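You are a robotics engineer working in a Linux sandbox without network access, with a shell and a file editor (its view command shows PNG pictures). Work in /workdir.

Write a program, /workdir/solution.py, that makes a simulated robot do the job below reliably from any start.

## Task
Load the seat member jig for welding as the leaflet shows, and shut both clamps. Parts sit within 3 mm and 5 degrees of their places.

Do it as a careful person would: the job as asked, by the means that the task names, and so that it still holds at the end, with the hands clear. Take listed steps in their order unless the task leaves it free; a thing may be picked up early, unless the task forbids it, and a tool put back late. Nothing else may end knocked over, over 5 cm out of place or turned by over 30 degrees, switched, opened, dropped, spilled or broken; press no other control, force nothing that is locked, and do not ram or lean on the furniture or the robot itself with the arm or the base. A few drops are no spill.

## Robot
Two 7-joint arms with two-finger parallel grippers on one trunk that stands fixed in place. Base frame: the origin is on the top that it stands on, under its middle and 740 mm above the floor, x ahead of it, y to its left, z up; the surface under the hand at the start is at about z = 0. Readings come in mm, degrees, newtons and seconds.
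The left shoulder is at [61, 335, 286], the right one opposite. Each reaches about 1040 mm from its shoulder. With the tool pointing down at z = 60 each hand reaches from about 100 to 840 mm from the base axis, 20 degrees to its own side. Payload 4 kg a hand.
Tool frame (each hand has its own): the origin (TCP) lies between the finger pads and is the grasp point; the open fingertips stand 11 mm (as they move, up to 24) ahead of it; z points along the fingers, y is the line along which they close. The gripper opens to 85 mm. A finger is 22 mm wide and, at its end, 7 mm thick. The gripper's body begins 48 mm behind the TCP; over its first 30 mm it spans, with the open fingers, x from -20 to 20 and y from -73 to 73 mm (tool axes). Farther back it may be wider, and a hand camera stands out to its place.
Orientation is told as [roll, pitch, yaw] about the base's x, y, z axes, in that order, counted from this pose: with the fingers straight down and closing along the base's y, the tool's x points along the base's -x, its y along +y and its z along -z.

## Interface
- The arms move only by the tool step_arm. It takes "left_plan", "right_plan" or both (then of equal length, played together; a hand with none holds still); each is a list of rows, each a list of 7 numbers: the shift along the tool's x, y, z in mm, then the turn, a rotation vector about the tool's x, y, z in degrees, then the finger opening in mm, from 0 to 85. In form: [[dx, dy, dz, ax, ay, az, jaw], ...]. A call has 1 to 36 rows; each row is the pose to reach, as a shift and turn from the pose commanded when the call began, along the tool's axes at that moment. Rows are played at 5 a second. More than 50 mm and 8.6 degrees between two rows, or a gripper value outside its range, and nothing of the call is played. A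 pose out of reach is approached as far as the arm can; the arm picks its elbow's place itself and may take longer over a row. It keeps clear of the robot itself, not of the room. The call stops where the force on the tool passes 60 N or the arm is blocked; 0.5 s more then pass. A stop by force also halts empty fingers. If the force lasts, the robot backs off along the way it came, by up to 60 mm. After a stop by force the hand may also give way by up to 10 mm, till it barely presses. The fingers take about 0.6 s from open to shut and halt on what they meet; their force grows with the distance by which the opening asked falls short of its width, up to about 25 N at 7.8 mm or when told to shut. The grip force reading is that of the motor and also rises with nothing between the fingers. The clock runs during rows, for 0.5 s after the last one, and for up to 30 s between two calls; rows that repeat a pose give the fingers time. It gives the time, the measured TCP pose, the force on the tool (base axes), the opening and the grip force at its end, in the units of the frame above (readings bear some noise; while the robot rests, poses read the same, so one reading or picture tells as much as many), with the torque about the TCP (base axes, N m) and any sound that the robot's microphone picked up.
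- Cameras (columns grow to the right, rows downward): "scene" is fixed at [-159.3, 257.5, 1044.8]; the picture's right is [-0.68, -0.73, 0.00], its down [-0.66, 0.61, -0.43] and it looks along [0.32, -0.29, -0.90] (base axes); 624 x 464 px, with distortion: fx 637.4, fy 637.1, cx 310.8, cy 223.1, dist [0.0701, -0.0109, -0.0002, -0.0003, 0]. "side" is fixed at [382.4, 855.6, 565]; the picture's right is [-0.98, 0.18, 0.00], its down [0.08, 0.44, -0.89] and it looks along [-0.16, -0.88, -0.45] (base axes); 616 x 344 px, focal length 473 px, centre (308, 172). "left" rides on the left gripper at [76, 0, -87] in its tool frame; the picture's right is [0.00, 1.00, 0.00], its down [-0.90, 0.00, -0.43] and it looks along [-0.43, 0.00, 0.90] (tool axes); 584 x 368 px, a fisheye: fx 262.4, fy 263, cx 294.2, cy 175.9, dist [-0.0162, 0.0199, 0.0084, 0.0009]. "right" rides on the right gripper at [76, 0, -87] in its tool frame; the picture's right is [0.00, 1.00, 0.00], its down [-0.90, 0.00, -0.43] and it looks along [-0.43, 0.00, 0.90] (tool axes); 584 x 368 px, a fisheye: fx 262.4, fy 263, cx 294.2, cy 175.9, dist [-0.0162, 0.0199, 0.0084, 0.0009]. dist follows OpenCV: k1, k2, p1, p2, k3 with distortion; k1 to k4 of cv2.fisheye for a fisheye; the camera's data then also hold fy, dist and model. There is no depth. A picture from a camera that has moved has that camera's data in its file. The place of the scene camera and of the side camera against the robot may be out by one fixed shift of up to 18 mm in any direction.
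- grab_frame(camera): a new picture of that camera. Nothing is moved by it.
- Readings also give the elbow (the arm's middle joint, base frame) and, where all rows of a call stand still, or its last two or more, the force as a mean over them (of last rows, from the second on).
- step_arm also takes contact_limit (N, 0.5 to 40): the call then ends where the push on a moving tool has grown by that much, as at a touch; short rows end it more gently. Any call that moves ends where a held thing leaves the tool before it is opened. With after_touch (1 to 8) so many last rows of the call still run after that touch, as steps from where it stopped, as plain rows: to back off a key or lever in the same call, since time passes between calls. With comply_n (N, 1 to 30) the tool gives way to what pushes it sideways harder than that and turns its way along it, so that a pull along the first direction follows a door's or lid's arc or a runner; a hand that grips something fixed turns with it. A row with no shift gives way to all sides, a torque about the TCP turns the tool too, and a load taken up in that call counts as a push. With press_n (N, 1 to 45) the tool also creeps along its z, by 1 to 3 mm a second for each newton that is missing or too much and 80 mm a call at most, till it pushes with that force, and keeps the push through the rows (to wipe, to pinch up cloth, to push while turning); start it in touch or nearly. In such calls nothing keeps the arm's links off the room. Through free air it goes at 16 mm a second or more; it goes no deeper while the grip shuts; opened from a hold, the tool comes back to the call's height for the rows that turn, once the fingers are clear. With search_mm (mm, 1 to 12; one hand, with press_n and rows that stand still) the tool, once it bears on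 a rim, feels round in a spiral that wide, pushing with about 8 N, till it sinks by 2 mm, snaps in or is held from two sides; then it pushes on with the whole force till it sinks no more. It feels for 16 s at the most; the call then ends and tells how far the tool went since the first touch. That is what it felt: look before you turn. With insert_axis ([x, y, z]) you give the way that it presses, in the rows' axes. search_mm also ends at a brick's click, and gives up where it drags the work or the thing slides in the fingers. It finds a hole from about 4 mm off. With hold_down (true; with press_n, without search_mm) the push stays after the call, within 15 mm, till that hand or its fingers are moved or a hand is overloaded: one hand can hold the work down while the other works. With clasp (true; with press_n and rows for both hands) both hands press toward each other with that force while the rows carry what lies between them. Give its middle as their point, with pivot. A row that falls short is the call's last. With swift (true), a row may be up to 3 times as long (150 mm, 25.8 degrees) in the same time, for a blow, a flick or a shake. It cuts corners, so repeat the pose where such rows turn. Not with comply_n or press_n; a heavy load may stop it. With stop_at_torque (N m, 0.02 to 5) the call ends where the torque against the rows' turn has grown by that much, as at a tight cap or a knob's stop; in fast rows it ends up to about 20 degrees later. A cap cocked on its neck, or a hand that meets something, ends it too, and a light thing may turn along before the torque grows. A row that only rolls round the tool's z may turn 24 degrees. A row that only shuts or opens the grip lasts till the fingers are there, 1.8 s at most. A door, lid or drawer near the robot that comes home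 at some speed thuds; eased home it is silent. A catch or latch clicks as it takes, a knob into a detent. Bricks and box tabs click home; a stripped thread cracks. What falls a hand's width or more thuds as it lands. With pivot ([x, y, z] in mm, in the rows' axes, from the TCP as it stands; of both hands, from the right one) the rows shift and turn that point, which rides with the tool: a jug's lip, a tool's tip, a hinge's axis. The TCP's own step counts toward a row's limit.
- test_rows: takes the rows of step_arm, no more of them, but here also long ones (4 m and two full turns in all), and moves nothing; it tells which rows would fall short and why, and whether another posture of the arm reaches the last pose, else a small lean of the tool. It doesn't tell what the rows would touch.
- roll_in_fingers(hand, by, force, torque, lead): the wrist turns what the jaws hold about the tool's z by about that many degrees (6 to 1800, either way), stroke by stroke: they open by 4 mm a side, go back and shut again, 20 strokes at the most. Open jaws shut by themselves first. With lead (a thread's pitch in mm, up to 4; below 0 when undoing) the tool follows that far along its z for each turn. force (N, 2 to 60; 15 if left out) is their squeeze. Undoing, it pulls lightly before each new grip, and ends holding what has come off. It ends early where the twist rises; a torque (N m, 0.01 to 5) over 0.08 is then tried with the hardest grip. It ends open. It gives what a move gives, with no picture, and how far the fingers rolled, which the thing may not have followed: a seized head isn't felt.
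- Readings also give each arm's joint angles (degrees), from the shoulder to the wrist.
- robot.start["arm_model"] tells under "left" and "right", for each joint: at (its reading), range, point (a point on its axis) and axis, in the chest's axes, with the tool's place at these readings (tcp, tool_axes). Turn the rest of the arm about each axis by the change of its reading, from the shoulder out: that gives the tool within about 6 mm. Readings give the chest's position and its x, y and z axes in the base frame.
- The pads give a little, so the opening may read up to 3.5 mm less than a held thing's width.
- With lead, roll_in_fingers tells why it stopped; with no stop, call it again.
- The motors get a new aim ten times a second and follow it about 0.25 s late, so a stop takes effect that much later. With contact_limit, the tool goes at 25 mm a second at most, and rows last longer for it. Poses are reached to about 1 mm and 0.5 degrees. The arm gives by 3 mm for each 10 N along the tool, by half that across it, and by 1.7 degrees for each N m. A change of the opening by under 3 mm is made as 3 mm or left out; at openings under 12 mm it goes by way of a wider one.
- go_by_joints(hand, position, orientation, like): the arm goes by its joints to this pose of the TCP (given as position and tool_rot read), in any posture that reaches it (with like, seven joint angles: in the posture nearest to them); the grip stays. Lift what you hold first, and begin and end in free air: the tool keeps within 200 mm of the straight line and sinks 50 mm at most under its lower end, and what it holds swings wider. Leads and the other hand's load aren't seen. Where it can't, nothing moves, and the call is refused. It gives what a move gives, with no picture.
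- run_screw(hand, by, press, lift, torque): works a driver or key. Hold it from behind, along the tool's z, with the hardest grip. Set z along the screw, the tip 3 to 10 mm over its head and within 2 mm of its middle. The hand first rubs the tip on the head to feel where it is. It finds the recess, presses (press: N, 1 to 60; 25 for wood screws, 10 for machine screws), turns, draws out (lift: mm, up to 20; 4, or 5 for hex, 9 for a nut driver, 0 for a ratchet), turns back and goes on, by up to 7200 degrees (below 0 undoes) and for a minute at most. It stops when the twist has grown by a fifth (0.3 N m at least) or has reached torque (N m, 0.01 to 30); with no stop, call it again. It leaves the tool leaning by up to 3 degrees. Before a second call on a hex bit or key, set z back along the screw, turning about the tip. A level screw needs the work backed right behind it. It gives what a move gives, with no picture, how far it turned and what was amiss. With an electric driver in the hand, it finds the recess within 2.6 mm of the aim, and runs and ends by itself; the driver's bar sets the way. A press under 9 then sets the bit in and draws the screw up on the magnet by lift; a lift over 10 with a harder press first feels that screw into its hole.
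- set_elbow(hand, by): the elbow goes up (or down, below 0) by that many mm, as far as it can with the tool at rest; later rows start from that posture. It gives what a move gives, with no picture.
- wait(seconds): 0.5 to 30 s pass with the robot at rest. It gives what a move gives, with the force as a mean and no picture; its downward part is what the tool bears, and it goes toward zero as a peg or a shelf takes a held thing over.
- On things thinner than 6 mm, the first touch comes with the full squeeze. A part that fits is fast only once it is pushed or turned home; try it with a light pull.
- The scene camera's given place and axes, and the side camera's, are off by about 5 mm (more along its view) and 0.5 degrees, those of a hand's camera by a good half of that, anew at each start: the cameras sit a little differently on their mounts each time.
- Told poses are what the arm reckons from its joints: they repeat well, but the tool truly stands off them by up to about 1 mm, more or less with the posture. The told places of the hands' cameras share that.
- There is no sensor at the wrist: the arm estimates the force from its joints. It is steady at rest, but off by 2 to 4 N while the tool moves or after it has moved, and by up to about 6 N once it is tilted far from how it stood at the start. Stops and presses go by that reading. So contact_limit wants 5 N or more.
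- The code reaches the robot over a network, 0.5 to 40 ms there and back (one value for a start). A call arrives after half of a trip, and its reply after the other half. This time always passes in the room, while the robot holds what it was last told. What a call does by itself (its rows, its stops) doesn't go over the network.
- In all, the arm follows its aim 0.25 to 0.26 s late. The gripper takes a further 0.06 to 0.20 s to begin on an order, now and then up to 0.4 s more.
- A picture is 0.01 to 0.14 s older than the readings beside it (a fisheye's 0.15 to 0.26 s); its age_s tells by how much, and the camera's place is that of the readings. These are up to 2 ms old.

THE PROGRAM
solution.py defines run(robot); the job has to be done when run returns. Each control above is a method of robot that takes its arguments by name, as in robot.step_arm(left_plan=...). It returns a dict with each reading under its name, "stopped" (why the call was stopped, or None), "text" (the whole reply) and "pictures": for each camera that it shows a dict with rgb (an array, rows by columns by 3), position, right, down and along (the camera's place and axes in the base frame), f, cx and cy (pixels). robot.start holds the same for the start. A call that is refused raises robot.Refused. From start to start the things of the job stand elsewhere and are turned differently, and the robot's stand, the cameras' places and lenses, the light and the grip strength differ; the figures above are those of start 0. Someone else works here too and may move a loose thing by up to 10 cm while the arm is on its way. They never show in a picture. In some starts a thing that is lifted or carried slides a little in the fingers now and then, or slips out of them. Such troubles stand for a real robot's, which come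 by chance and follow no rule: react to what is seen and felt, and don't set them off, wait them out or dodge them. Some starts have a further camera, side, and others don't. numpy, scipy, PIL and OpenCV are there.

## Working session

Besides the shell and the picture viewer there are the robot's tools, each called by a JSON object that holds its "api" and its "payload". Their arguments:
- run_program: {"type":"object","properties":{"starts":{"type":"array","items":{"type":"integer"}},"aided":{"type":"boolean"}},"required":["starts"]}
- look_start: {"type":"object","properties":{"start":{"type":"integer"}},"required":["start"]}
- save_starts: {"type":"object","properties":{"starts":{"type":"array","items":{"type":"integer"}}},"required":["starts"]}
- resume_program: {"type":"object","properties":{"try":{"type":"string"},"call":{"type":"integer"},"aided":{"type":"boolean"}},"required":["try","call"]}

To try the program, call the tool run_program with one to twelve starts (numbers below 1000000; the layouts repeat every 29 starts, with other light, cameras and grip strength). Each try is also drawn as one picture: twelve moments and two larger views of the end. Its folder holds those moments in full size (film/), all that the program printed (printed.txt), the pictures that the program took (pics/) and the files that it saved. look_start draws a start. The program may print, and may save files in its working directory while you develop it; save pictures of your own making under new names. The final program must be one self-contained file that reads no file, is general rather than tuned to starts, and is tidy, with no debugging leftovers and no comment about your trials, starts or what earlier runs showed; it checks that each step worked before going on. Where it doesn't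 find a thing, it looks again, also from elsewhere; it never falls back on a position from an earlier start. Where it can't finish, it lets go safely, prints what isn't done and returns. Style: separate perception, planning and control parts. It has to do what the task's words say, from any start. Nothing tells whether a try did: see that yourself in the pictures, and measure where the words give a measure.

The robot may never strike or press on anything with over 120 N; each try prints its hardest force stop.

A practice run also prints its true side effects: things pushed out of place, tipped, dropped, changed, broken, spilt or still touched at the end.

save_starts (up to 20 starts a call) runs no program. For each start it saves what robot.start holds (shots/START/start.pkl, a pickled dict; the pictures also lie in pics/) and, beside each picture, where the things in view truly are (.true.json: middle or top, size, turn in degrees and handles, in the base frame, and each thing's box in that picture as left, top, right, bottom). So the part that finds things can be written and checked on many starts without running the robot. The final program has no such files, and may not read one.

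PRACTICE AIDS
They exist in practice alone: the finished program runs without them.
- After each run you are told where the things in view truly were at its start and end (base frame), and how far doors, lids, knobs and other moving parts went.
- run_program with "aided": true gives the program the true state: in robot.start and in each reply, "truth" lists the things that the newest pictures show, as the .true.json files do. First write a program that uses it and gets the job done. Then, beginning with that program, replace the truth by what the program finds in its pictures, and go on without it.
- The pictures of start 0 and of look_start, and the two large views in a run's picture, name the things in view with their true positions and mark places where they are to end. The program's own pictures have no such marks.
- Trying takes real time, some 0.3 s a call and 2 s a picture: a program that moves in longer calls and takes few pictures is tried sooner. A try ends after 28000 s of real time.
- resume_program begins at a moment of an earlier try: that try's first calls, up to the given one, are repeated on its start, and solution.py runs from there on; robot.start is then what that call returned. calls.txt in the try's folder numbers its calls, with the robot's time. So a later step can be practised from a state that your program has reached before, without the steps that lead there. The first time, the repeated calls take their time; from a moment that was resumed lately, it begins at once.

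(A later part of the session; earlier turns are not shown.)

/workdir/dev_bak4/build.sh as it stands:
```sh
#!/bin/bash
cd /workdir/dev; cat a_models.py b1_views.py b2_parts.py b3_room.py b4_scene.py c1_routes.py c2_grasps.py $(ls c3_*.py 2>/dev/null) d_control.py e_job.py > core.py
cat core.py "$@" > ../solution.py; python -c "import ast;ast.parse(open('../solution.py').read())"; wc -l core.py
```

View /workdir/pics/a.png

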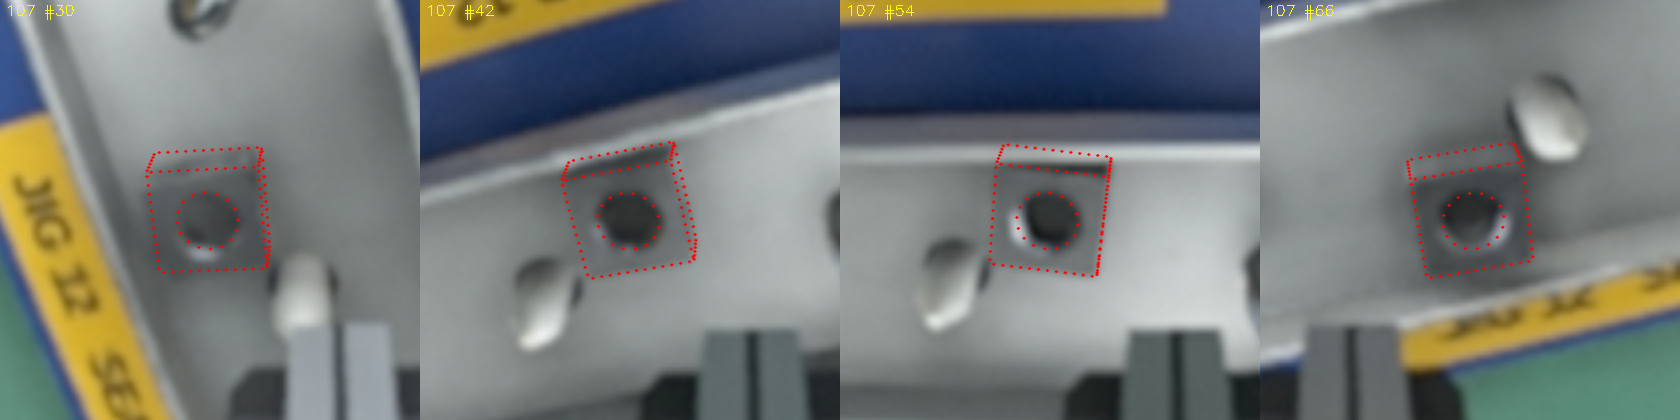

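```bash
cd /workdir; wc -l dev/*.py | tail -30; cat dev/build.sh; cat dev/z_turn.py
```

```text
     9 dev/t44.py
    21 dev/t45.py
    31 dev/t46.py
    27 dev/t47.py
    10 dev/t48.py
    24 dev/t49.py
    14 dev/t5.py
    15 dev/t50.py
    13 dev/t51.py
     4 dev/t52.py
    14 dev/t53.py
    27 dev/t54.py
    10 dev/t55.py
    15 dev/t56.py
    15 dev/t57.py
     6 dev/t58.py
    27 dev/t6.py
    24 dev/t7.py
    30 dev/t8.py
    10 dev/t9.py
    40 dev/util.py
     2 dev/z_am.py
   128 dev/z_debug.py
    38 dev/z_dropdata.py
    22 dev/z_inject.py
     7 dev/z_lies.py
    16 dev/z_probe.py
    21 dev/z_probe2.py
    12 dev/z_turn.py
  6904 total
#!/bin/bash
cd /workdir/dev; cat a_models.py b1_views.py b2_parts.py b2b_fallen.py b3_room.py b4_scene.py c1_routes.py c2_grasps.py $(ls c3_*.py 2>/dev/null) d_control.py e_job.py > core.py
cat core.py "$@" > ../solution.py; python -c "import ast;ast.parse(open('../solution.py').read())"; wc -l core.py


# ---- practice only: seat the nuts turned, to exercise the squaring
_odl2=Job.deliver
def _dl2(self,goal,entry):
    rng=np.random.default_rng(int(self.body.readings['t']*100))
    if entry and self.arm.load.kind is NUT: goal=goal@pose(rpy=(0,0,rng.choice([-1,1])*rng.uniform(8,40)))
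    return _odl2(self,goal,entry)
Job.deliver=_dl2
_otn=Scene.turned_nuts.fget
Scene.turned_nuts=property(lambda self: [] if _J['job'].late and len(self.seated)<5 else _otn(self))
Job.late=property(lambda self:int(self.body.robot.start['left_position'][0]*10)%2)
```

```bash
cd /workdir; cat dev/e_job.py
```

```text
# =============================================================================
# The job
# =============================================================================

# Places in the jig's frame that are looked at, to see the table all round it.
SURVEY = ((-270, 20), (-270, -180), (0, -200), (220, -180), (220, 10))
SAFE_HEIGHT = 340.0
TOUCH = 12.0
LET_FALL = 10.0
LEVER_SHUT = 4.0


class Job:
    def __init__(self, robot):
        self.body = Body(robot)
        self.scene = Scene()
        self.arm = self.body.arms[HANDS[0]]
        self.parked, self.calibrated = set(), set()
        self.failed_picks = []
        self.trouble_spot = None

    # ----- getting about

    @property
    def other(self):
        return next(arm for arm in self.body.arms.values() if arm is not self.arm)

    def go(self, tool):
        """Take a clear route to a pose; tells whether the hand got there."""
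        arm = self.arm
        opening = arm.opening if arm.load is None else arm.load.width
        ways = routes(arm.reach, self.scene.space(), arm.stance, arm.reach.stance(tool), opening, arm.load)
        for route in itertools.islice(ways, 3):
            if arm.would_reach(route):
                return arm.travel(route)
        return False

    def rise(self, height):
        """Go straight up by so much, if the way is clear."""
        arm = self.arm
        risen = shifted(arm.aim, height * UP)
        if height > 0 and self.scene.space().hand_clearance(between(arm.aim, risen, 20)[1:], arm.opening) > 0:
            arm.line_to(risen, 20)

    def untangle(self):
        """Bring an arm that has wound itself up back to its usual posture, high above everything."""
        arm = self.arm
        if arm.is_tangled:
            azimuth = np.clip(heading(arm.aim[:3, 3] - arm.reach.shoulder), -50, 50)
            if not self.go(arm.reach.lookout(azimuth)):
                self.rise(SAFE_HEIGHT + 40 - arm.aim[2, 3])
            if arm.aim[2, 3] > SAFE_HEIGHT:
                arm.untangle(azimuth)

    def use(self, hand):
        """Get the other arm out of the way, and work with this one from now on."""
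        for other in set(HANDS) - self.parked - {hand}:
            self.arm = self.body.arms[other]
            self.untangle()
            if not any(map(self.go, self.arm.reach.parkings())):
                raise Setback(f"the {other} arm can't get out of the way")
            self.parked.add(other)
        self.parked.discard(hand)
        self.arm = self.body.arms[hand]
        self.untangle()
        return self.arm

    def nearest_hand(self, point):
        return min(HANDS, key=lambda hand: np.linalg.norm((self.body.arms[hand].reach.shoulder - point)[:2]))

    # ----- looking

    def look(self):
        self.arm.settle()
        return self.body.view(self.arm.hand)

    def look_at(self, point, distance, facing=None, avoid=()):
        """Bring the hand's camera to where it sees a point; None if it can't get there."""
        tools = viewpoints(self.arm.reach, self.scene.space(), point, distance, self.arm.stance, facing, avoid)
        for tool in itertools.islice(tools, 12):
            if self.go(tool):
                self.arm.raise_elbow()
                return self.look()
        return None

    def look_round(self, point, distance, count, views=(), facing=None):
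        """These views, and so many more of a point from other sides."""
        views = list(views)
        wanted = len(views) + count
        for hand in sorted(HANDS, key=lambda hand: hand != self.arm.hand):
            while len(views) < wanted:
                self.use(hand)
                self.calibrate()
                view = self.look_at(point, distance, facing, [view.eye for view in views])
                if view is None:
                    break
                views.append(view)
        return views

    def calibrate(self):
        """Show the jig to the hand's camera from three sides, to learn how the camera sits."""
        arm = self.arm
        if arm.hand in self.calibrated:
            return []
        self.calibrated.add(arm.hand)
        tools = calibration_ring(arm.reach, self.scene.jig, arm.stance)
        views = [self.look() for tool in tools if self.go(tool)]
        self.scene.refine_jig(views, (8, 5, 4, 3, 2, 2))
        return views

    def find_jig(self):
        """Spot the jig, from other places too, and measure it from above; returns the hands' views if it did."""
        views = [self.body.view(camera) for camera in ("scene", *HANDS)]
        for arm in self.body.arms.values():
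            if arm.aim[2, 3] < SAFE_HEIGHT:
                arm.line_to(shifted(arm.aim, (SAFE_HEIGHT - arm.aim[2, 3]) * UP))
        for hand, azimuth in itertools.product(HANDS, (0, -35, 35, 0)):
            rough = spot_jig(views)
            if rough is not None:
                self.use(self.nearest_hand(rough[:3, 3]))
                view = self.look_at(rough[:3, 3], 410, heading(rough[:3, 1]), [view.eye for view in views[3:]])
                if view is not None:
                    views.append(view)
                    if self.scene.find_jig(view):
                        return [view for view in views if view.camera in HANDS]
            if self.go(self.use(hand).reach.lookout(azimuth)):
                views += [self.look(), self.body.view("scene")]
        return []

    def survey(self, views=()):
        """These views and more of the table all round the jig; they also show where the room is free."""
        views = list(views)
        points = [transform(self.scene.jig, (*place, 0)) for place in SURVEY]
        for hand in HANDS:
            mine = [point for point in points if self.nearest_hand(point) == hand]
            if mine:
                self.use(hand)
                found = list(filter(None, (self.look_at(point, 410, heading(self.scene.jig[:3, 1])) for point in mine)))
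                if hand not in self.calibrated:
                    self.scene.refine_jig(found, (8, 6, 4, 3, 2, 2))
                for view in found:
                    self.scene.room.carve(view)
                views += found + self.calibrate()
        for view in views:
            self.scene.room.carve(view)
        return views

    def sightings(self, kind):
        """Look round the last trouble, at the whole table and along the jig; gives each time the views and finds."""
        scene, spots = self.scene, [transform(self.scene.jig, (x, -20, 0)) for x in (-50, 50, -150, 150)]
        if self.trouble_spot is not None:
            spot = self.trouble_spot * (1, 1, 0)
            views = self.look_round(spot, 300, 2)
            yield views, scene.on_table(views, kind, spot, 220)
            views = self.look_round(spot + 25 * UP, 210, 3, views)
            yield views, find_fallen(views, kind, spot, 65 + 0.6 * kind.shape.radius, scene.known())
        views = self.survey()
        yield views, scene.on_table(views, kind, scene.table_middle, TABLE_SPREAD)
        for spot in spots:
            views = self.look_round(spot + 25 * UP, 220, 4)
            yield views, find_fallen(views, kind, spot, 65 + 0.6 * kind.shape.radius, scene.known())

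    def search(self, kind):
        """Find the lacking parts of a kind; a find counts once closer looks bear it out."""
        scene = self.scene
        for seat in scene.open_seats(kind):
            middle = transform(scene.jig @ seat.place, kind.shape.middle)
            if self.trouble_spot is not None and np.linalg.norm((self.trouble_spot - middle)[:2]) < 30:
                scene.note_seat(seat, self.look_round(middle, 140 + kind.shape.radius / 2, 3))
        if scene.lacking(kind) <= 0:
            return
        for views, finds in self.sightings(kind):
            for find in finds:
                if scene.lacking(kind) > 0 and scene.is_new(find):
                    earlier = best_views(views, find.middle, scene.known(), 2)
                    closer = self.look_round(find.middle, 180 + kind.shape.radius / 2, 3, earlier)[len(earlier):]
                    scene.confirm_find(find, earlier, closer)
            if scene.lacking(kind) <= 0:
                return

    # ----- moving parts

    def approach(self, part, goals, entry, skews):
        """Bring a hand over a part, ready to take it to one of the goals; returns its transfer, or None."""
        space, plans = self.scene.space(part), []
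        self.arm.settle()
        for arm in self.body.arms.values() if goals else ():
            options = transfers(arm.reach, space, part, goals, entry, arm.wound, skews)
            first = next(options, None)
            if first:
                extra = 2 * (arm.hand in self.parked) + 4 * (arm.hand not in self.calibrated)
                plans.append((first[0] + extra, arm.hand, itertools.chain([first], options)))
        for _, hand, options in sorted(plans):
            arm = self.use(hand)
            self.calibrate()
            tried, barred = [], list(self.failed_picks)
            fresh = (transfer for _, transfer in options if not any(map(transfer.resembles, tried))
                     and not any(is_alike(transfer.pick, pick) for pick in barred))
            for transfer in itertools.islice(fresh, 12):
                tried.append(transfer)
                hover, above = arm.reach.stance(transfer.hover), arm.reach.stance(transfer.above)
                pick, lifted = (np.r_[tool[:3, 3], hover[3:]] for tool in (transfer.pick, transfer.lifted))
                coming = next(routes(arm.reach, self.scene.space(), arm.stance, hover, transfer.gap), None)
                if coming is None or not arm.would_reach(np.vstack([coming, pick])):
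                    barred.append(transfer.pick)
                    continue
                carrying = next(routes(arm.reach, space, lifted, above, transfer.load.width, transfer.load), None)
                place = np.r_[transfer.place[:3, 3], above[3:]]
                if carrying is not None and arm.would_reach(np.vstack([coming, pick, carrying, place])):
                    arm.opening = transfer.gap
                    self.failed_picks.append(transfer.pick)
                    if arm.travel(coming):
                        return transfer
        return None

    def claim(self, part):
        """From above a part that is about to be moved, check that it is still there; returns by how much it is off."""
        frame = confirm_part(self.look(), part, self.scene.known(part))
        self.scene.loose.remove(part)
        self.trouble_spot = part.middle
        if frame is None:
            raise Setback(f"the {part.kind.name} is no longer where it was")
        return frame @ inverse(part.frame)

    def take(self, part, transfer):
        """From above a part, grip it and lift it."""
        arm, load, change, known = self.arm, transfer.load, self.claim(part), self.scene.known()
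        arm.line_to(change @ transfer.hover, 10)
        gripped = not arm.line_to(change @ transfer.pick, 5, contact_limit=10)
        if gripped:
            arm.set_jaws(0)
            is_square = arm.spans(load.width, load.width)
            frame = fit_gripped(self.look(), part.kind, change @ transfer.pick @ load.held, known,
                                is_square and not transfer.skew)
            gripped = frame is not None and arm.spans(load.width, load.width + 20 * (transfer.skew != 0))
        if not gripped:
            arm.set_jaws(transfer.gap)
            arm.line_to(change @ transfer.hover, 10)
            raise Setback(f"the fingers didn't get hold of the {part.kind.name}")
        arm.load = replace(load, held=inverse(arm.tool) @ frame, width=load.width if is_square else arm.width)
        if arm.line_to(shifted(arm.aim, 5 * UP), 4) or arm.line_to(change @ transfer.lifted, 12):
            raise Setback(f"lifting the {part.kind.name} was stopped")
        self.failed_picks.pop()

    def check_load(self):
        """See how the part sits in the fingers now; returns its pose."""
        arm, load = self.arm, self.arm.load
        held = fit_held(self.look(), load.kind, load.held, self.scene.known())
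        if not arm.is_holding:
            raise Setback(f"the {load.kind.name} has left the fingers")
        arm.load = replace(load, held=held)
        return arm.tool @ held

    def lower(self, goal, entry):
        """Lower the held part on to its goal, easing it past a rim that it meets; tells whether it is there."""
        arm = self.arm
        over_goal = lambda height: shifted(goal, height * UP) @ inverse(arm.load.held)
        height = lambda: (arm.tool @ arm.load.held - goal)[2, 3]
        if not arm.line_to(over_goal(entry + 5), 5, contact_limit=TOUCH):
            arm.line_to(over_goal(-1.5), 3, contact_limit=TOUCH)
        if not entry:
            return height() < LET_FALL + 3
        if height() > 3 and not is_on_pins(self.check_load(), goal):
            arm.rub(goal)
            arm.line_to(shifted(arm.aim, -(height() + 1.5) * UP), 3, contact_limit=TOUCH)
        return is_on_pins(self.check_load(), goal)

    def deliver(self, goal, entry):
        """Carry the held part to a goal, which it enters from entry mm above, and let go."""
        arm, kind = self.arm, self.arm.load.kind
        height = entry + arm.load.margin + 2
        if not self.go(shifted(goal, height * UP) @ inverse(arm.load.held)):
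            raise Setback(f"there is no way for the {kind.name}")
        for _ in range(3):
            self.check_load()
            if placing_clearance(self.scene.space(), arm.load, goal if entry else shifted(goal, LET_FALL * UP), entry) < -3:
                raise Setback(f"the {kind.name} has shifted too far in the fingers")
            if self.lower(goal, entry):
                arm.set_jaws(release_opening(arm.load))
                arm.load, self.trouble_spot = None, goal[:3, 3]
                arm.line_to(withdrawn(arm.aim, entry), 10)
                return
            arm.line_to(shifted(arm.aim, (height - (arm.tool @ arm.load.held - goal)[2, 3]) * UP), 8)
        raise Setback(f"the {kind.name} doesn't go down to its place")

    def set_down(self):
        """Put the held part on a free patch of the table; just above it, where the fingers would touch first."""
        arm, space = self.arm, self.scene.space()
        frame, load = self.check_load(), arm.load
        spots = free_spots(space, [arm.reach], self.scene.jig, load.kind, frame[:3, 3])[:8]
        for lie, gap, spot in itertools.product(load.kind.lies, (3.0, LET_FALL), spots):
            goals = [shifted(goal, gap * UP) for goal in parking_goals(load.kind, lie, spot)]
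            for goal in placings(arm.reach, space, load, goals, 0, arm.wound)[:2]:
                if self.go(shifted(goal, (load.margin + 2) * UP) @ inverse(load.held)):
                    return self.deliver(shifted(goal, -gap * UP), 0)
        height = 2 * load.kind.shape.radius + 60
        for spot, yaw in itertools.product(spots, (0, 90, -90, 180)):
            if self.go(tool_pose(spot + height * UP, (0, 0, arm.stance[5] + yaw))):
                return self.put_down_here()
        raise Setback(f"there is no room to put the {load.kind.name} down")

    def put_down_here(self):
        """Lower the held part till something touches, and let go."""
        arm = self.arm
        arm.line_to(shifted(arm.aim, -arm.aim[2, 3] * UP), 5, contact_limit=8)
        arm.set_jaws(release_opening(arm.load) + 10)
        arm.load, self.trouble_spot = None, arm.aim[:3, 3]
        arm.line_to(shifted(arm.aim, 80 * UP), 10)

    def move(self, part, goals, entry, skews=SQUARE):
        """Take a part to one of the goals; tells whether a hand could."""
        transfer = self.approach(part, goals, entry, skews)
        if transfer is not None:
            self.take(part, transfer)
            self.deliver(transfer.goal, entry)
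        return transfer is not None

    def rearrange(self, part):
        """Move a part to where it lies better for its way to the jig; tells whether that could be done."""
        scene, reaches = self.scene, [arm.reach for arm in self.body.arms.values()]
        options = halts(reaches, scene.space(part), part, scene.open_seats(part.kind)[0], scene.jig)
        return any(self.move(part, goals, 0, ASKEW) for goals in options)

    def turn_over(self, part):
        """Pass a part that lies on its back from hand to hand, and on to its seat; tells whether a hand could take it."""
        if part.frame[2, 2] > -0.5:
            return False
        for hand in set(HANDS) - self.calibrated:
            self.use(hand)
            self.calibrate()
        aloft = shifted(part.frame, self.scene.jig[:3, 3] - part.middle + 200 * UP)
        transfer = self.approach(part, [aloft], 0, SQUARE)
        if transfer is not None:
            self.take(part, transfer)
            self.hand_over()
            arm, seat = self.arm, self.scene.open_seats(part.kind)[0]
            goals = part.kind.twins(self.scene.jig @ seat.place)
            goals = placings(arm.reach, self.scene.space(), arm.load, goals, seat.entry, arm.wound)
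            if goals:
                self.deliver(goals[0], seat.entry)
            else:
                self.set_down()
        return transfer is not None

    def lean_in(self, tool):
        """Bring the hand from its own side to a pose between the arms; tells whether it got there."""
        arm, path = self.arm, way_in(self.arm.reach, tool)
        if not self.go(tools_along(path)[0]) or not arm.would_reach(path):
            return False
        if arm.follow(path[:2], 25) or arm.line_to(tool, 5, contact_limit=10):
            arm.lean_out()
            return False
        return True

    def hand_over(self):
        """Have the other hand take the held part from its far side; the first one lets go once it is gripped."""
        giver, taker, kind = self.arm, self.other, self.arm.load.kind
        if not any(map(self.lean_in, meetings(giver.reach, taker.reach, giver.load))):
            raise Setback(f"the hands can't meet to turn the {kind.name} over")
        frame, self.arm = self.check_load(), taker
        self.parked.clear()
        for _, load, tool in takeovers(taker.reach, free_holds(giver.load), frame)[:6]:
            taker.opening = load.width + FINGER_SLACK
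            if self.lean_in(tool):
                taker.set_jaws(0)
                if taker.spans(load.width, load.width):
                    giver.set_jaws(giver.load.width + FINGER_SLACK)
                    giver.load, taker.load = None, load
                    giver.lean_out()
                    taker.lean_out()
                    self.use(taker.hand)
                    return
                taker.set_jaws(load.width + FINGER_SLACK)
                taker.lean_out()
        giver.lean_out()
        raise Setback(f"the other hand didn't get hold of the {kind.name}")

    def shove(self, part):
        """Push a part that the fingers can't get round to where it has more room; tells whether a hand could."""
        for hand in sorted(HANDS, key=lambda hand: hand != self.nearest_hand(part.middle)):
            options = shoves(self.body.arms[hand].reach, self.scene.space(part), part)
            fresh = (ends for ends in options if not any(is_alike(ends[0], pick) for pick in self.failed_picks))
            for first, last in itertools.islice(fresh, 6):
                arm = self.use(hand)
                self.calibrate()
                arm.set_jaws(0)
                self.failed_picks.append(first)
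                if self.go(shifted(first, HOVER * UP)):
                    change = self.claim(part)
                    arm.line_to(change @ shifted(first, HOVER * UP), 10)
                    if not arm.line_to(change @ first, 5, contact_limit=10):
                        arm.line_to(change @ last, 3, contact_limit=12)
                        arm.line_to(shifted(arm.aim, 3 * unit((first - last)[:3, 3])), 3)
                    arm.line_to(shifted(arm.aim, HOVER * UP), 10)
                    return True
        return False

    def look_again(self, part):
        """Learn more of the room round a part that no hand can get at, and have it found anew."""
        for view in self.look_round(part.middle, 300, 3):
            self.scene.room.carve(view)
        self.scene.loose.remove(part)
        self.trouble_spot = part.middle

    def recover(self):
        """After a setback: put down what is still held, and get the hand clear."""
        arm = self.arm if self.other.load is None else self.use(self.other.hand)
        if arm.is_holding:
            self.set_down()
        elif arm.load is not None:
            self.trouble_spot = transform(arm.tool @ arm.load.held, arm.load.kind.shape.middle)
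            arm.load = None
            self.rise(40)

    # ----- the leaflet's steps

    def take_stock(self):
        """Find the jig and the parts round it; tells whether the jig was found."""
        views = self.find_jig()
        if views:
            self.scene.find_laid_out(self.survey(views))
        return bool(views)

    def load(self, seat):
        """Bring a part to its seat, or else nearer to it; tells whether it is seen to sit there."""
        scene = self.scene
        self.recover()
        for kind in (*KINDS, seat.kind):
            if scene.lacking(kind) > 0:
                self.search(kind)
        if seat in scene.seated:
            return True
        parts = scene.next_parts(seat.kind)
        if not parts:
            raise Impasse(f"{seat.name} is nowhere to be seen")
        if any(self.move(part, seat.kind.twins(scene.jig @ seat.place), seat.entry) for part in parts):
            return scene.note_seat(seat, [self.look()])
        remedies = ((self.rearrange, parts), (self.turn_over, parts), (self.rearrange, scene.neighbours(parts)),
                    (self.shove, parts))
        if not any(remedy(part) for remedy, chosen in remedies for part in chosen):
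            self.look_again(parts[0])
        return False

    def square_up(self, seat):
        """Turn a part on its pin till it stands square, by shutting the fingers on it and turning them."""
        transfer = self.approach(self.scene.seated[seat], [self.scene.jig @ seat.place], seat.entry, SQUARE)
        if transfer is not None:
            arm = self.arm
            if not arm.line_to(transfer.pick, 5, contact_limit=10):
                arm.set_jaws(0)
                if arm.spans(transfer.load.width, transfer.load.width):
                    arm.line_to(transfer.place, 3)
                arm.set_jaws(max(release_opening(transfer.load), arm.width + 4))
            arm.line_to(withdrawn(arm.aim, seat.entry), 10)

    def inspect(self):
        """Look at the seated nuts from two sides and square up any that has turned; tells whether they were seen."""
        scene = self.scene
        nuts = transform(scene.jig, ((PIN_X[1] + PIN_X[2]) / 2, 0, CHANNEL_FLOOR))
        for tries_left in (2, 1, 0):
            views = self.look_round(nuts, 170, 2, facing=heading(scene.jig[:3, 1]))
            for seat in [seat for seat in scene.seated if seat.kind is NUT]:
                scene.note_seat(seat, views)
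            if not (scene.turned_nuts and tries_left):
                return bool(views)
            for seat in scene.turned_nuts:
                self.square_up(seat)

    def swing(self, clamp):
        """Grip a clamp's handle and swing it till it clicks shut."""
        start, plans = self.scene.clamps[clamp], []
        for arm in self.body.arms.values():
            options = strokes(arm.reach, self.scene.space(clamp), self.scene.mount(clamp), start)
            first = next(options, None)
            if first:
                plans.append((first[0] + 2 * (arm.hand in self.parked), arm.hand, itertools.chain([first], options)))
        for _, hand, options in sorted(plans):
            arm = self.use(hand)
            self.calibrate()
            arm.opening = HANDLE_GAP
            for _, stroke in itertools.islice(options, 6):
                if self.go(stroke.hover(start)) and arm.would_reach(stroke.path(arm.reach, start, 0)):
                    return self.pull(clamp, stroke)
        raise Setback(f"no hand reaches the {clamp} clamp")

    def pull(self, clamp, stroke):
        arm, angle = self.arm, stroke.start
        if not arm.line_to(stroke.tool(angle), 5, contact_limit=10):
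            arm.set_jaws(0)
            for goal in (goal for goal in (35, 25, 18, 12, 6, 0, -5) if goal < stroke.start):
                stopped = arm.follow(stroke.path(arm.reach, angle, goal), 5, contact_limit=40)
                angle = goal
                if stopped not in (None, FELL_SHORT) or self.body.heard("click"):
                    break
            arm.set_jaws(HANDLE_GAP)
        self.scene.clamps[clamp] = max(angle, LEVER_SHUT)
        arm.line_to(backed_off(arm.aim, HOVER), 10)

    def check_clamp(self, clamp):
        """Look at a clamp's lever; tells whether it is shut."""
        mount = self.scene.mount(clamp)
        views = self.look_round(mount[:3, 3] + 20 * UP, 220, 1, facing=heading(mount[:3, 1]))
        if views:
            self.scene.clamps[clamp] = lever_angle(views, mount, self.scene.known(clamp))
        return bool(views) and self.scene.clamps[clamp] < LEVER_SHUT

    def shut(self, clamp):
        """Swing a clamp's handle; tells whether the clamp is seen to be shut."""
        self.swing(clamp)
        return self.check_clamp(clamp)

    def do(self):
        insist("finding the jig", 2, self.take_stock)
        for seat in SEATS:
            insist(f"loading {seat.name}", 12, self.load, seat)
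            if self.scene.turned_nuts or seat is SEATS[-1]:
                insist("checking the nuts", 3, self.inspect)
        for clamp in CLAMP_SIDES:
            insist(f"shutting the {clamp} clamp", 4, self.shut, clamp)

    def let_go(self):
        """Leave nothing in the hand: a part that finds no better place is lowered where it is."""
        for step in (self.recover, self.put_down_here):
            try:
                if self.arm.is_holding or self.other.is_holding:
                    step()
            except Setback as setback:
                print(setback)

    def undone(self):
        return ([f"loading {seat.name}" for seat in SEATS if seat not in self.scene.seated]
                + [f"squaring {seat.name}" for seat in self.scene.turned_nuts]
                + [f"shutting the {clamp} clamp" for clamp, angle in self.scene.clamps.items() if angle >= LEVER_SHUT])


def insist(what, tries, step, *arguments):
    """Repeat a step, after a setback too, till it tells that it has worked."""
    for _ in range(tries):
        try:
            if step(*arguments):
                return
        except Setback as setback:
            print(setback)
    raise Impasse(f"{what} didn't work out")


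def run(robot):
    job = Job(robot)
    try:
        job.do()
    except Exception as trouble:
        print(trouble)
        job.let_go()
    print("Not done: " + ", ".join(job.undone()) if job.undone() else "The jig is loaded and both clamps are shut.")
```

```bash
cd /workdir; cat dev/c2_grasps.py
```

```text
TILT_LIMITS = (58.0, 67.0)
HOVER = 55.0
TIGHTEST = -0.9
FINGER_SLACK = 22.0
MEETING_HEIGHT, STANDOFF = 460.0, 80.0
SQUARE, ASKEW = (0,), tuple(range(-36, 46, 9))
PARKING_YAWS = range(0, 360, 30)


def up_in(frame):
    """Which way is up in a thing's own axes."""
    return tuple(frame[2, :3].round(3))


@lru_cache(maxsize=None)
def holds(kind, up_before, up_after):
    """Ways to hold a part on its way from one way of resting to another, as (cost, load)."""
    ups, found = np.array([up_before, up_after]), []
    steepest = np.clip(np.degrees(np.arccos(np.clip(ups[0] @ ups[1], -1, 1))) / 2 + 7, *TILT_LIMITS)
    for grip in kind.grips:
        axis, low, high = np.eye(3)[grip.axis], np.array(grip.low, float), np.array(grip.high, float)
        if np.any(abs(ups @ axis) > (0.75, 0.35)):
            continue
        centre, size = (low + high) / 2, (high - low) * (1 - axis)
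        face = np.array(list(itertools.product(*(np.arange(0.5 - side / 2, side / 2) if side else [0.0]
                                                 for side in size))))
        face = face[kind.shape.distance(centre + face + (grip.width / 2 - 0.7) * axis) < 0]
        tip, shifts = fingertip_reach(grip.width), np.arange(-18.0, 18.1, 1.5)
        for turn, lift in itertools.product(range(0, 360, 6), (2.0, 4.5, 8.0, 11.5, 15.0)):
            z = Rotation.from_rotvec(turn * axis, degrees=True).apply(np.roll(axis, 1))
            x = np.cross(axis, z)
            tilts = np.degrees(np.arccos(np.clip(-ups @ z, -1, 1)))
            if tilts.max() > steepest:
                continue
            depths = np.min([(abs(up) @ size / 2 - lift + up @ x * shifts - abs(up @ x) * PAD_HALF_WIDTH) / -(up @ z)
                             for up in ups], 0)
            covered = (abs(face @ x - shifts[:, None]) < PAD_HALF_WIDTH - 0.7) & (face @ z < depths[:, None] - 0.7)
            area = covered.sum(1) + 1e-3
            off_centre = np.linalg.norm(np.cross(covered @ face / area[:, None], ups[1]), axis=1)
            costs = 250 / area + off_centre / 2
            costs += grip.penalty + tilts.mean() / 9 + lift / 8
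            for k, sense in itertools.product(np.unique(np.clip(costs.argmin() + [-4, 0, 4], 0, len(shifts) - 1)), (1, -1)):
                if area[k] >= 20:
                    tool = np.eye(4)
                    tool[:3] = np.column_stack([sense * x, sense * axis, z, centre + shifts[k] * x + (depths[k] - tip) * z])
                    found.append((costs[k] + 2 * (k != costs.argmin()), Load(kind, grip, inverse(tool), grip.width)))
    return found


def between(first, second, count=6):
    """Tool poses on a straight line, all turned like the first."""
    return [shifted(first, share * (second - first)[:3, 3]) for share in np.linspace(0, 1, count)]


@dataclass
class Transfer:
    """How a part gets from where it lies to a goal, which it enters from entry mm above."""
    load: Load
    skew: float
    gap: float
    hover: np.ndarray
    pick: np.ndarray
    goal: np.ndarray
    entry: float

    @property
    def lifted(self):
        return shifted(self.hover, 5 * UP)

    @property
    def place(self):
        return self.goal @ inverse(self.load.held)

    @property
    def above(self):
        return shifted(self.place, (self.entry + self.load.margin + 2) * UP)

    def resembles(self, other):
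        return is_alike(self.pick, other.pick) and is_alike(self.place, other.place)


def is_alike(first, second):
    return sum(separation(first, second)) < 13


def release_opening(load):
    return max(load.width + 7, 13.0)


def withdrawn(tool, entry):
    """Where the hand goes once it has let go: straight up from the pins, and backward on the table."""
    return shifted(tool, (entry + 30) * UP) if entry else backed_off(tool, 45)


def placing_clearance(space, load, goal, entry):
    """How clear the hand stays as it lowers a part to its goal, lets go and withdraws."""
    place = goal @ inverse(load.held)
    coming, going = (between(place, end, 4) for end in (shifted(place, (entry + load.margin) * UP), withdrawn(place, entry)))
    return min(space.hand_clearance(coming, load.width),
               space.adding(load.kind.shape, goal).hand_clearance(going, release_opening(load)))


def strain(spare):
    """The cost of a posture that has so many degrees to spare."""
    return np.where(spare > 1, np.maximum(0, 14 - spare) / 3, np.inf)


def reachable_goals(reach, load, goals, entry):
    """The goals that an arm reaches with its load, as (cost, how far the wrist is wound there, goal's index)."""
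    places = np.array([goals, goals]) @ inverse(load.held)
    places[1, :, 2, 3] += entry + load.margin + 2
    _, _, wound, spare = reach.posture(np.vstack(places))
    costs = strain(spare.reshape(2, -1).min(0))
    return [(costs[k], wound[k], k) for k in np.flatnonzero(np.isfinite(costs))]


def tightness(reach, space, load, goal, entry):
    """The cost of putting a load at a goal where room is short; infinite where there is too little."""
    place = goal @ inverse(load.held)
    has_room = entry or space.load_clearance([shifted(place, 8 * UP)], load) > 6
    clearance = placing_clearance(space, load, goal, entry) if has_room else -1
    return max(0, 1.5 - clearance) if clearance >= 0 and space.forearm_clearance(reach, [place]) > 0 else np.inf


def placings(reach, space, load, goals, entry, wound_now):
    """The goals that a held part can be put at, the best first."""
    options = [(cost + tightness(reach, space, load, goals[k], entry) + abs(wound - wound_now) / 100, k)
               for cost, wound, k in reachable_goals(reach, load, goals, entry)]
    return [goals[k] for cost, k in sorted(options) if np.isfinite(cost)]


def picking_ways(space, load, frame, pick, width):
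    """Clear ways to come down on a part and lift it, as (cost, gap between the fingers, hover pose)."""
    with_part = space.adding(load.kind.shape, frame)
    gaps = [min(width + slack, JAW_OPEN) for slack in (FINGER_SLACK, 12)]
    if max(with_part.hand_clearance([pick], gap) for gap in gaps) < TIGHTEST:
        return
    for way in [UP] if -pick[2, 2] > 0.999 else [-pick[:3, 2], UP]:
        hover = shifted(pick, HOVER * way)
        lifting = between(pick, shifted(hover, 5 * UP))
        if space.load_clearance(lifting[1:], load) > min(1, space.load_clearance([pick], load) - 0.5):
            shut = space.hand_clearance(lifting, width)
            for extra, gap in zip((0, 2), gaps):
                shutting = min(space.hand_clearance([pick], opening) for opening in np.linspace(gap, width, 4)[1:-1])
                clearance = min(shut, shutting, with_part.hand_clearance(between(pick, hover), gap))
                if clearance >= TIGHTEST:
                    yield extra + max(0, 4 - clearance) + 6 * max(0, -clearance), gap, hover


def best_picking(reach, space, part, load, skew, pick):
    """The best way to take hold of a part at this pose, as (cost, gap, hover pose); None if there is none."""
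    ways = picking_ways(space, load, part.frame, pick, load.width * abs(direction(skew)).sum())
    way = min((way for way in ways if reach.spare(way[2]) > 1), key=lambda way: way[0], default=None)
    if way is None or space.forearm_clearance(reach, [pick]) < 0:
        return None
    eye = transform(pick, HAND_EYE)
    blindness = 1.5 * (not space.in_sight(eye, part.middle)) + 4 * max(0, 0.6 - unit(eye - part.middle)[2])
    return way[0] + blindness, *way[1:]


def reachable_picks(reach, part, up_after, wound_now, skews):
    """The poses in which an arm could have its fingers on a part, as (cost, load, skew, pose, wrist's winding)."""
    middle = pose(part.middle)
    turned = {skew: middle @ pose(rpy=(0, 0, skew)) @ inverse(middle) @ part.frame for skew in skews}
    options = [(cost + min(abs(skew), 18) / 3, load, skew, turned[skew] @ inverse(load.held))
               for cost, load in holds(part.kind, up_in(part.frame), up_after)
               for skew in skews if not skew or load.width < 2 * PAD_HALF_WIDTH]
    _, _, wounds, spares = reach.posture(np.reshape([option[3] for option in options], (-1, 4, 4)))
    extras = strain(spares) + abs(wounds - wound_now) / 300
    return [(cost + extra, *rest, wound) for (cost, *rest), extra, wound in zip(options, extras, wounds)]


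def transfers(reach, space, part, goals, entry, wound_now, skews=SQUARE, patience=10.0):
    """An arm's ways to take a part to one of the goals, as (cost, transfer), best first.

    Goals far down the list cost more. skews lists by how much the fingers may stand askew to
    faces that they span with their width. The search ends after patience seconds with no find.
    """
    order, queue = itertools.count(), []
    reachable = lru_cache(None)(lambda load: reachable_goals(reach, load, goals, entry))
    tight = lru_cache(None)(lambda load, k: tightness(reach, space, load, goals[k], entry))

    def put(cost, check, *option):
        if np.isfinite(cost):
            heapq.heappush(queue, (cost, next(order), check, option))

    def check_pick(cost, load, skew, pick, wound):
        way = reachable(load) and best_picking(reach, space, part, load, skew, pick)
        for extra, place_wound, k in reachable(load) if way else ():
            put(cost + way[0] + extra + abs(place_wound - wound) / 150 + 2 * (k // len(PARKING_YAWS)), check_place,
                Transfer(load, skew, *way[1:], pick, goals[k], entry), k)

    def check_place(cost, transfer, k):
        put(cost + tight(transfer.load, k), None, transfer)

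    for cost, *option in reachable_picks(reach, part, up_in(goals[0]), wound_now, skews):
        put(cost, check_pick, *option)
    deadline = time.process_time() + patience
    while queue:
        cost, _, check, option = heapq.heappop(queue)
        if check is None:
            yield cost, option[0]
            deadline = time.process_time() + patience
        elif time.process_time() < deadline or check is check_place and time.process_time() < deadline + patience / 2:
            check(cost, *option)


def touches(part, angle):
    """Poses of the shut fingers just short of a part that they would push this way, as (cost, pose)."""
    shape, way, tips = part.kind.shape, direction(angle), gripper_points(0)[0]
    tips, steps = tips[tips[:, 2] > -10], np.arange(-shape.radius - 20, shape.radius, 1.5)
    bottom = transform(part.frame, shape.corners)[:, 2].min()
    for turn, lift, aside in itertools.product((0, 90, 180, 270), (2.5, 6, 11, 17), (0, -0.3, 0.3)):
        place = np.r_[part.middle[:2], bottom + lift + fingertip_reach(0)] + aside * shape.radius * direction(angle + 90)
        tool = tool_pose(place, (0, 0, angle + turn))
        swept = transform(inverse(part.frame), transform(tool, tips) + steps[:, None, None] * way)
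        gaps = shape.distance(swept.reshape(-1, 3)).reshape(len(steps), -1).min(1)
        for k in np.flatnonzero((gaps[:-3] > 2) & (gaps[1:-2] <= 2) & (gaps[3:] < 0)):
            glancing = 1.5 - (gaps[k] - gaps[k + 1])
            yield 3 * glancing + (turn % 180 == 0) / 3 + lift / 15 + 2 * abs(aside), shifted(tool, steps[k] * way)


def shoves(reach, space, part):
    """An arm's ways to push a part to where it has more room, as first and last pose, best first."""
    points, lengths, options = transform(part.frame, part.kind.shape.points) + 2 * UP, np.arange(0, 41, 2), []
    for angle in range(0, 360, 15):
        gaps = np.array([space.distance(points + length * direction(angle)) for length in lengths])
        is_free = np.cumprod(np.all(gaps > min(gaps[0].min(), 0) - 0.5, 1)) * (lengths > 2)
        room = is_free * (np.minimum(gaps, 25).mean(1) + lengths / 40)
        if is_free.any():
            push = (lengths[room.argmax()] + 3) * direction(angle)
            options += [(cost - room.max(), first, shifted(first, push)) for cost, first in touches(part, angle)]
    with_part = space.adding(part.kind.shape, part.frame)
    for _, first, last in sorted(options, key=lambda option: option[0]):
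        down, up = (between(end, shifted(end, HOVER * UP), 4) for end in (first, last))
        if (reach.spare(*down, *up) > 1 and with_part.hand_clearance(down, 0) > 0
                and space.hand_clearance(between(first, last, 10) + up, 0) > 0
                and space.forearm_clearance(reach, [first, last]) > 0):
            yield first, last


def free_spots(space, reaches, jig, kind, near):
    """Places before the jig with room to set a part down and take it anew, the handiest first."""
    spots = transform(jig, level_grid((-360, -260), (34, 9), 20.0, 4.0).reshape(-1, 3))
    room = np.min([space.distance(spots + z * UP, 200.0) for z in (0, 60)], 0) - min(kind.shape.radius, 60)
    tools = lambda reach: np.array([tool_pose(spot + 25 * UP, (0, 0, heading(reach.shoulder - spot))) for spot in spots])
    spare = np.max([reach.posture(tools(reach))[3] for reach in reaches], 0)
    costs = np.linalg.norm(spots - near, axis=1) / 50 + np.maximum(60 - room, 0) / 6 + np.maximum(20 - spare, 0) / 3
    chosen = []
    for k in np.argsort(costs):
        if room[k] > -0.15 * kind.shape.radius and spots[k, 0] > 60 and all(np.linalg.norm(spots[k] - other) > 70 for other in chosen):
            chosen.append(spots[k])
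    return chosen


def parking_goals(kind, lie, *spots):
    return [kind.resting(lie, *spot[:2], yaw) for spot in spots for yaw in PARKING_YAWS]


def uprightness(lie):
    return pose(rpy=lie)[2, 2]


def righter_lies(part):
    """The ways of putting a part down that leave it nearer to upright than it is; the best first."""
    lies = sorted(part.kind.lies + part.kind.tumbles, key=uprightness, reverse=True)
    return [lie for lie in lies if uprightness(lie) > part.frame[2, 2] + 0.3]


def has_way_on(reaches, space, part, seat, jig):
    """Whether a hand could take a part to its seat, or else turn it nearer to upright where it lies."""
    aims = [(part.kind.twins(jig @ seat.place), seat.entry)]
    aims += [(parking_goals(part.kind, lie, part.middle), 0) for lie in righter_lies(part)]
    return any(next(transfers(reach, space, part, goals, entry, 0.0, patience=0.7), None)
               for goals, entry in aims for reach in reaches)


def halts(reaches, space, part, seat, jig):
    """Where a part can be put so that it lies better for its way to its seat, as lists of goals; the best first."""
    kind, spots = part.kind, free_spots(space, reaches, jig, part.kind, part.middle)
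    for lie in righter_lies(part) if spots else ():
        yield parking_goals(kind, lie, *spots[:3])
    for lie, spot in itertools.product(kind.lies, spots[:5]):
        if abs(uprightness(lie) - part.frame[2, 2]) < 0.5 and holds(kind, up_in(part.frame), up_in(pose(rpy=lie))):
            yield [goal for goal in parking_goals(kind, lie, spot) if sum(separation(goal, part.frame)) > 25
                   and has_way_on(reaches, space, Sighting(kind, goal, 1.0), seat, jig)]


def backed_off(tool, distance):
    return shifted(tool, -distance * tool[:3, 2])


def way_in(reach, tool):
    """The path on which a hand leans over from its own side to a pose between the arms."""
    near = stance_of(backed_off(tool, STANDOFF), 180)
    return np.array([np.r_[reach.lookout(0, 420)[:2, 3], MEETING_HEIGHT, 0, 0, near[5]], near, stance_of(tool, near[5])])


def free_holds(load):
    """The ways to hold a part from its upper side that stay clear of a hand that has it as this load."""
    in_the_way = gripper_shape(round(load.width))
    for cost, other in holds(load.kind, tuple(UP), tuple(UP)):
        tool = load.held @ inverse(other.held)
        points = [transform(backed_off(tool, distance), gripper_points(round(other.width + slack))[0])
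                  for distance, slack in ((0, 0), (0, FINGER_SLACK), (10, FINGER_SLACK), (20, FINGER_SLACK))]
        if in_the_way.distance(np.vstack(points)).min() > 2.5:
            yield cost, other


def takeovers(taker, options, frame):
    """An arm's ways to take a part in the air by one of these holds, as (cost, load, pose), best first."""
    ways = []
    for cost, load in options:
        tool = frame @ inverse(load.held)
        extra = strain(taker.spare(*tools_along(way_in(taker, tool)))) + 30 * max(tool[2, 2], 0)
        ways.append((cost + extra, load, tool))
    return sorted((way for way in ways if np.isfinite(way[0])), key=lambda way: way[0])


def meetings(giver, taker, load):
    """Poses between the arms in which a hand can hold out its load to the other one, the best first."""
    options, ranked = sorted(free_holds(load), key=lambda option: option[0])[:30], []
    for tilt, ahead, spin in itertools.product((75, 86), (360, 420, 480), (0, 180)):
        tool = tool_pose((ahead, 0, MEETING_HEIGHT), (0, tilt, 90 * giver.outward)) @ pose(rpy=(0, 0, spin))
        extra = strain(giver.spare(*tools_along(way_in(giver, tool)))) + abs(giver.posture(tool[None])[2][0]) / 100
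        ranked += [(cost + extra, tool) for cost, _, _ in takeovers(taker, options, tool @ load.held)[:1]]
    return [tool for cost, tool in sorted(ranked, key=lambda option: option[0]) if np.isfinite(cost)]
```

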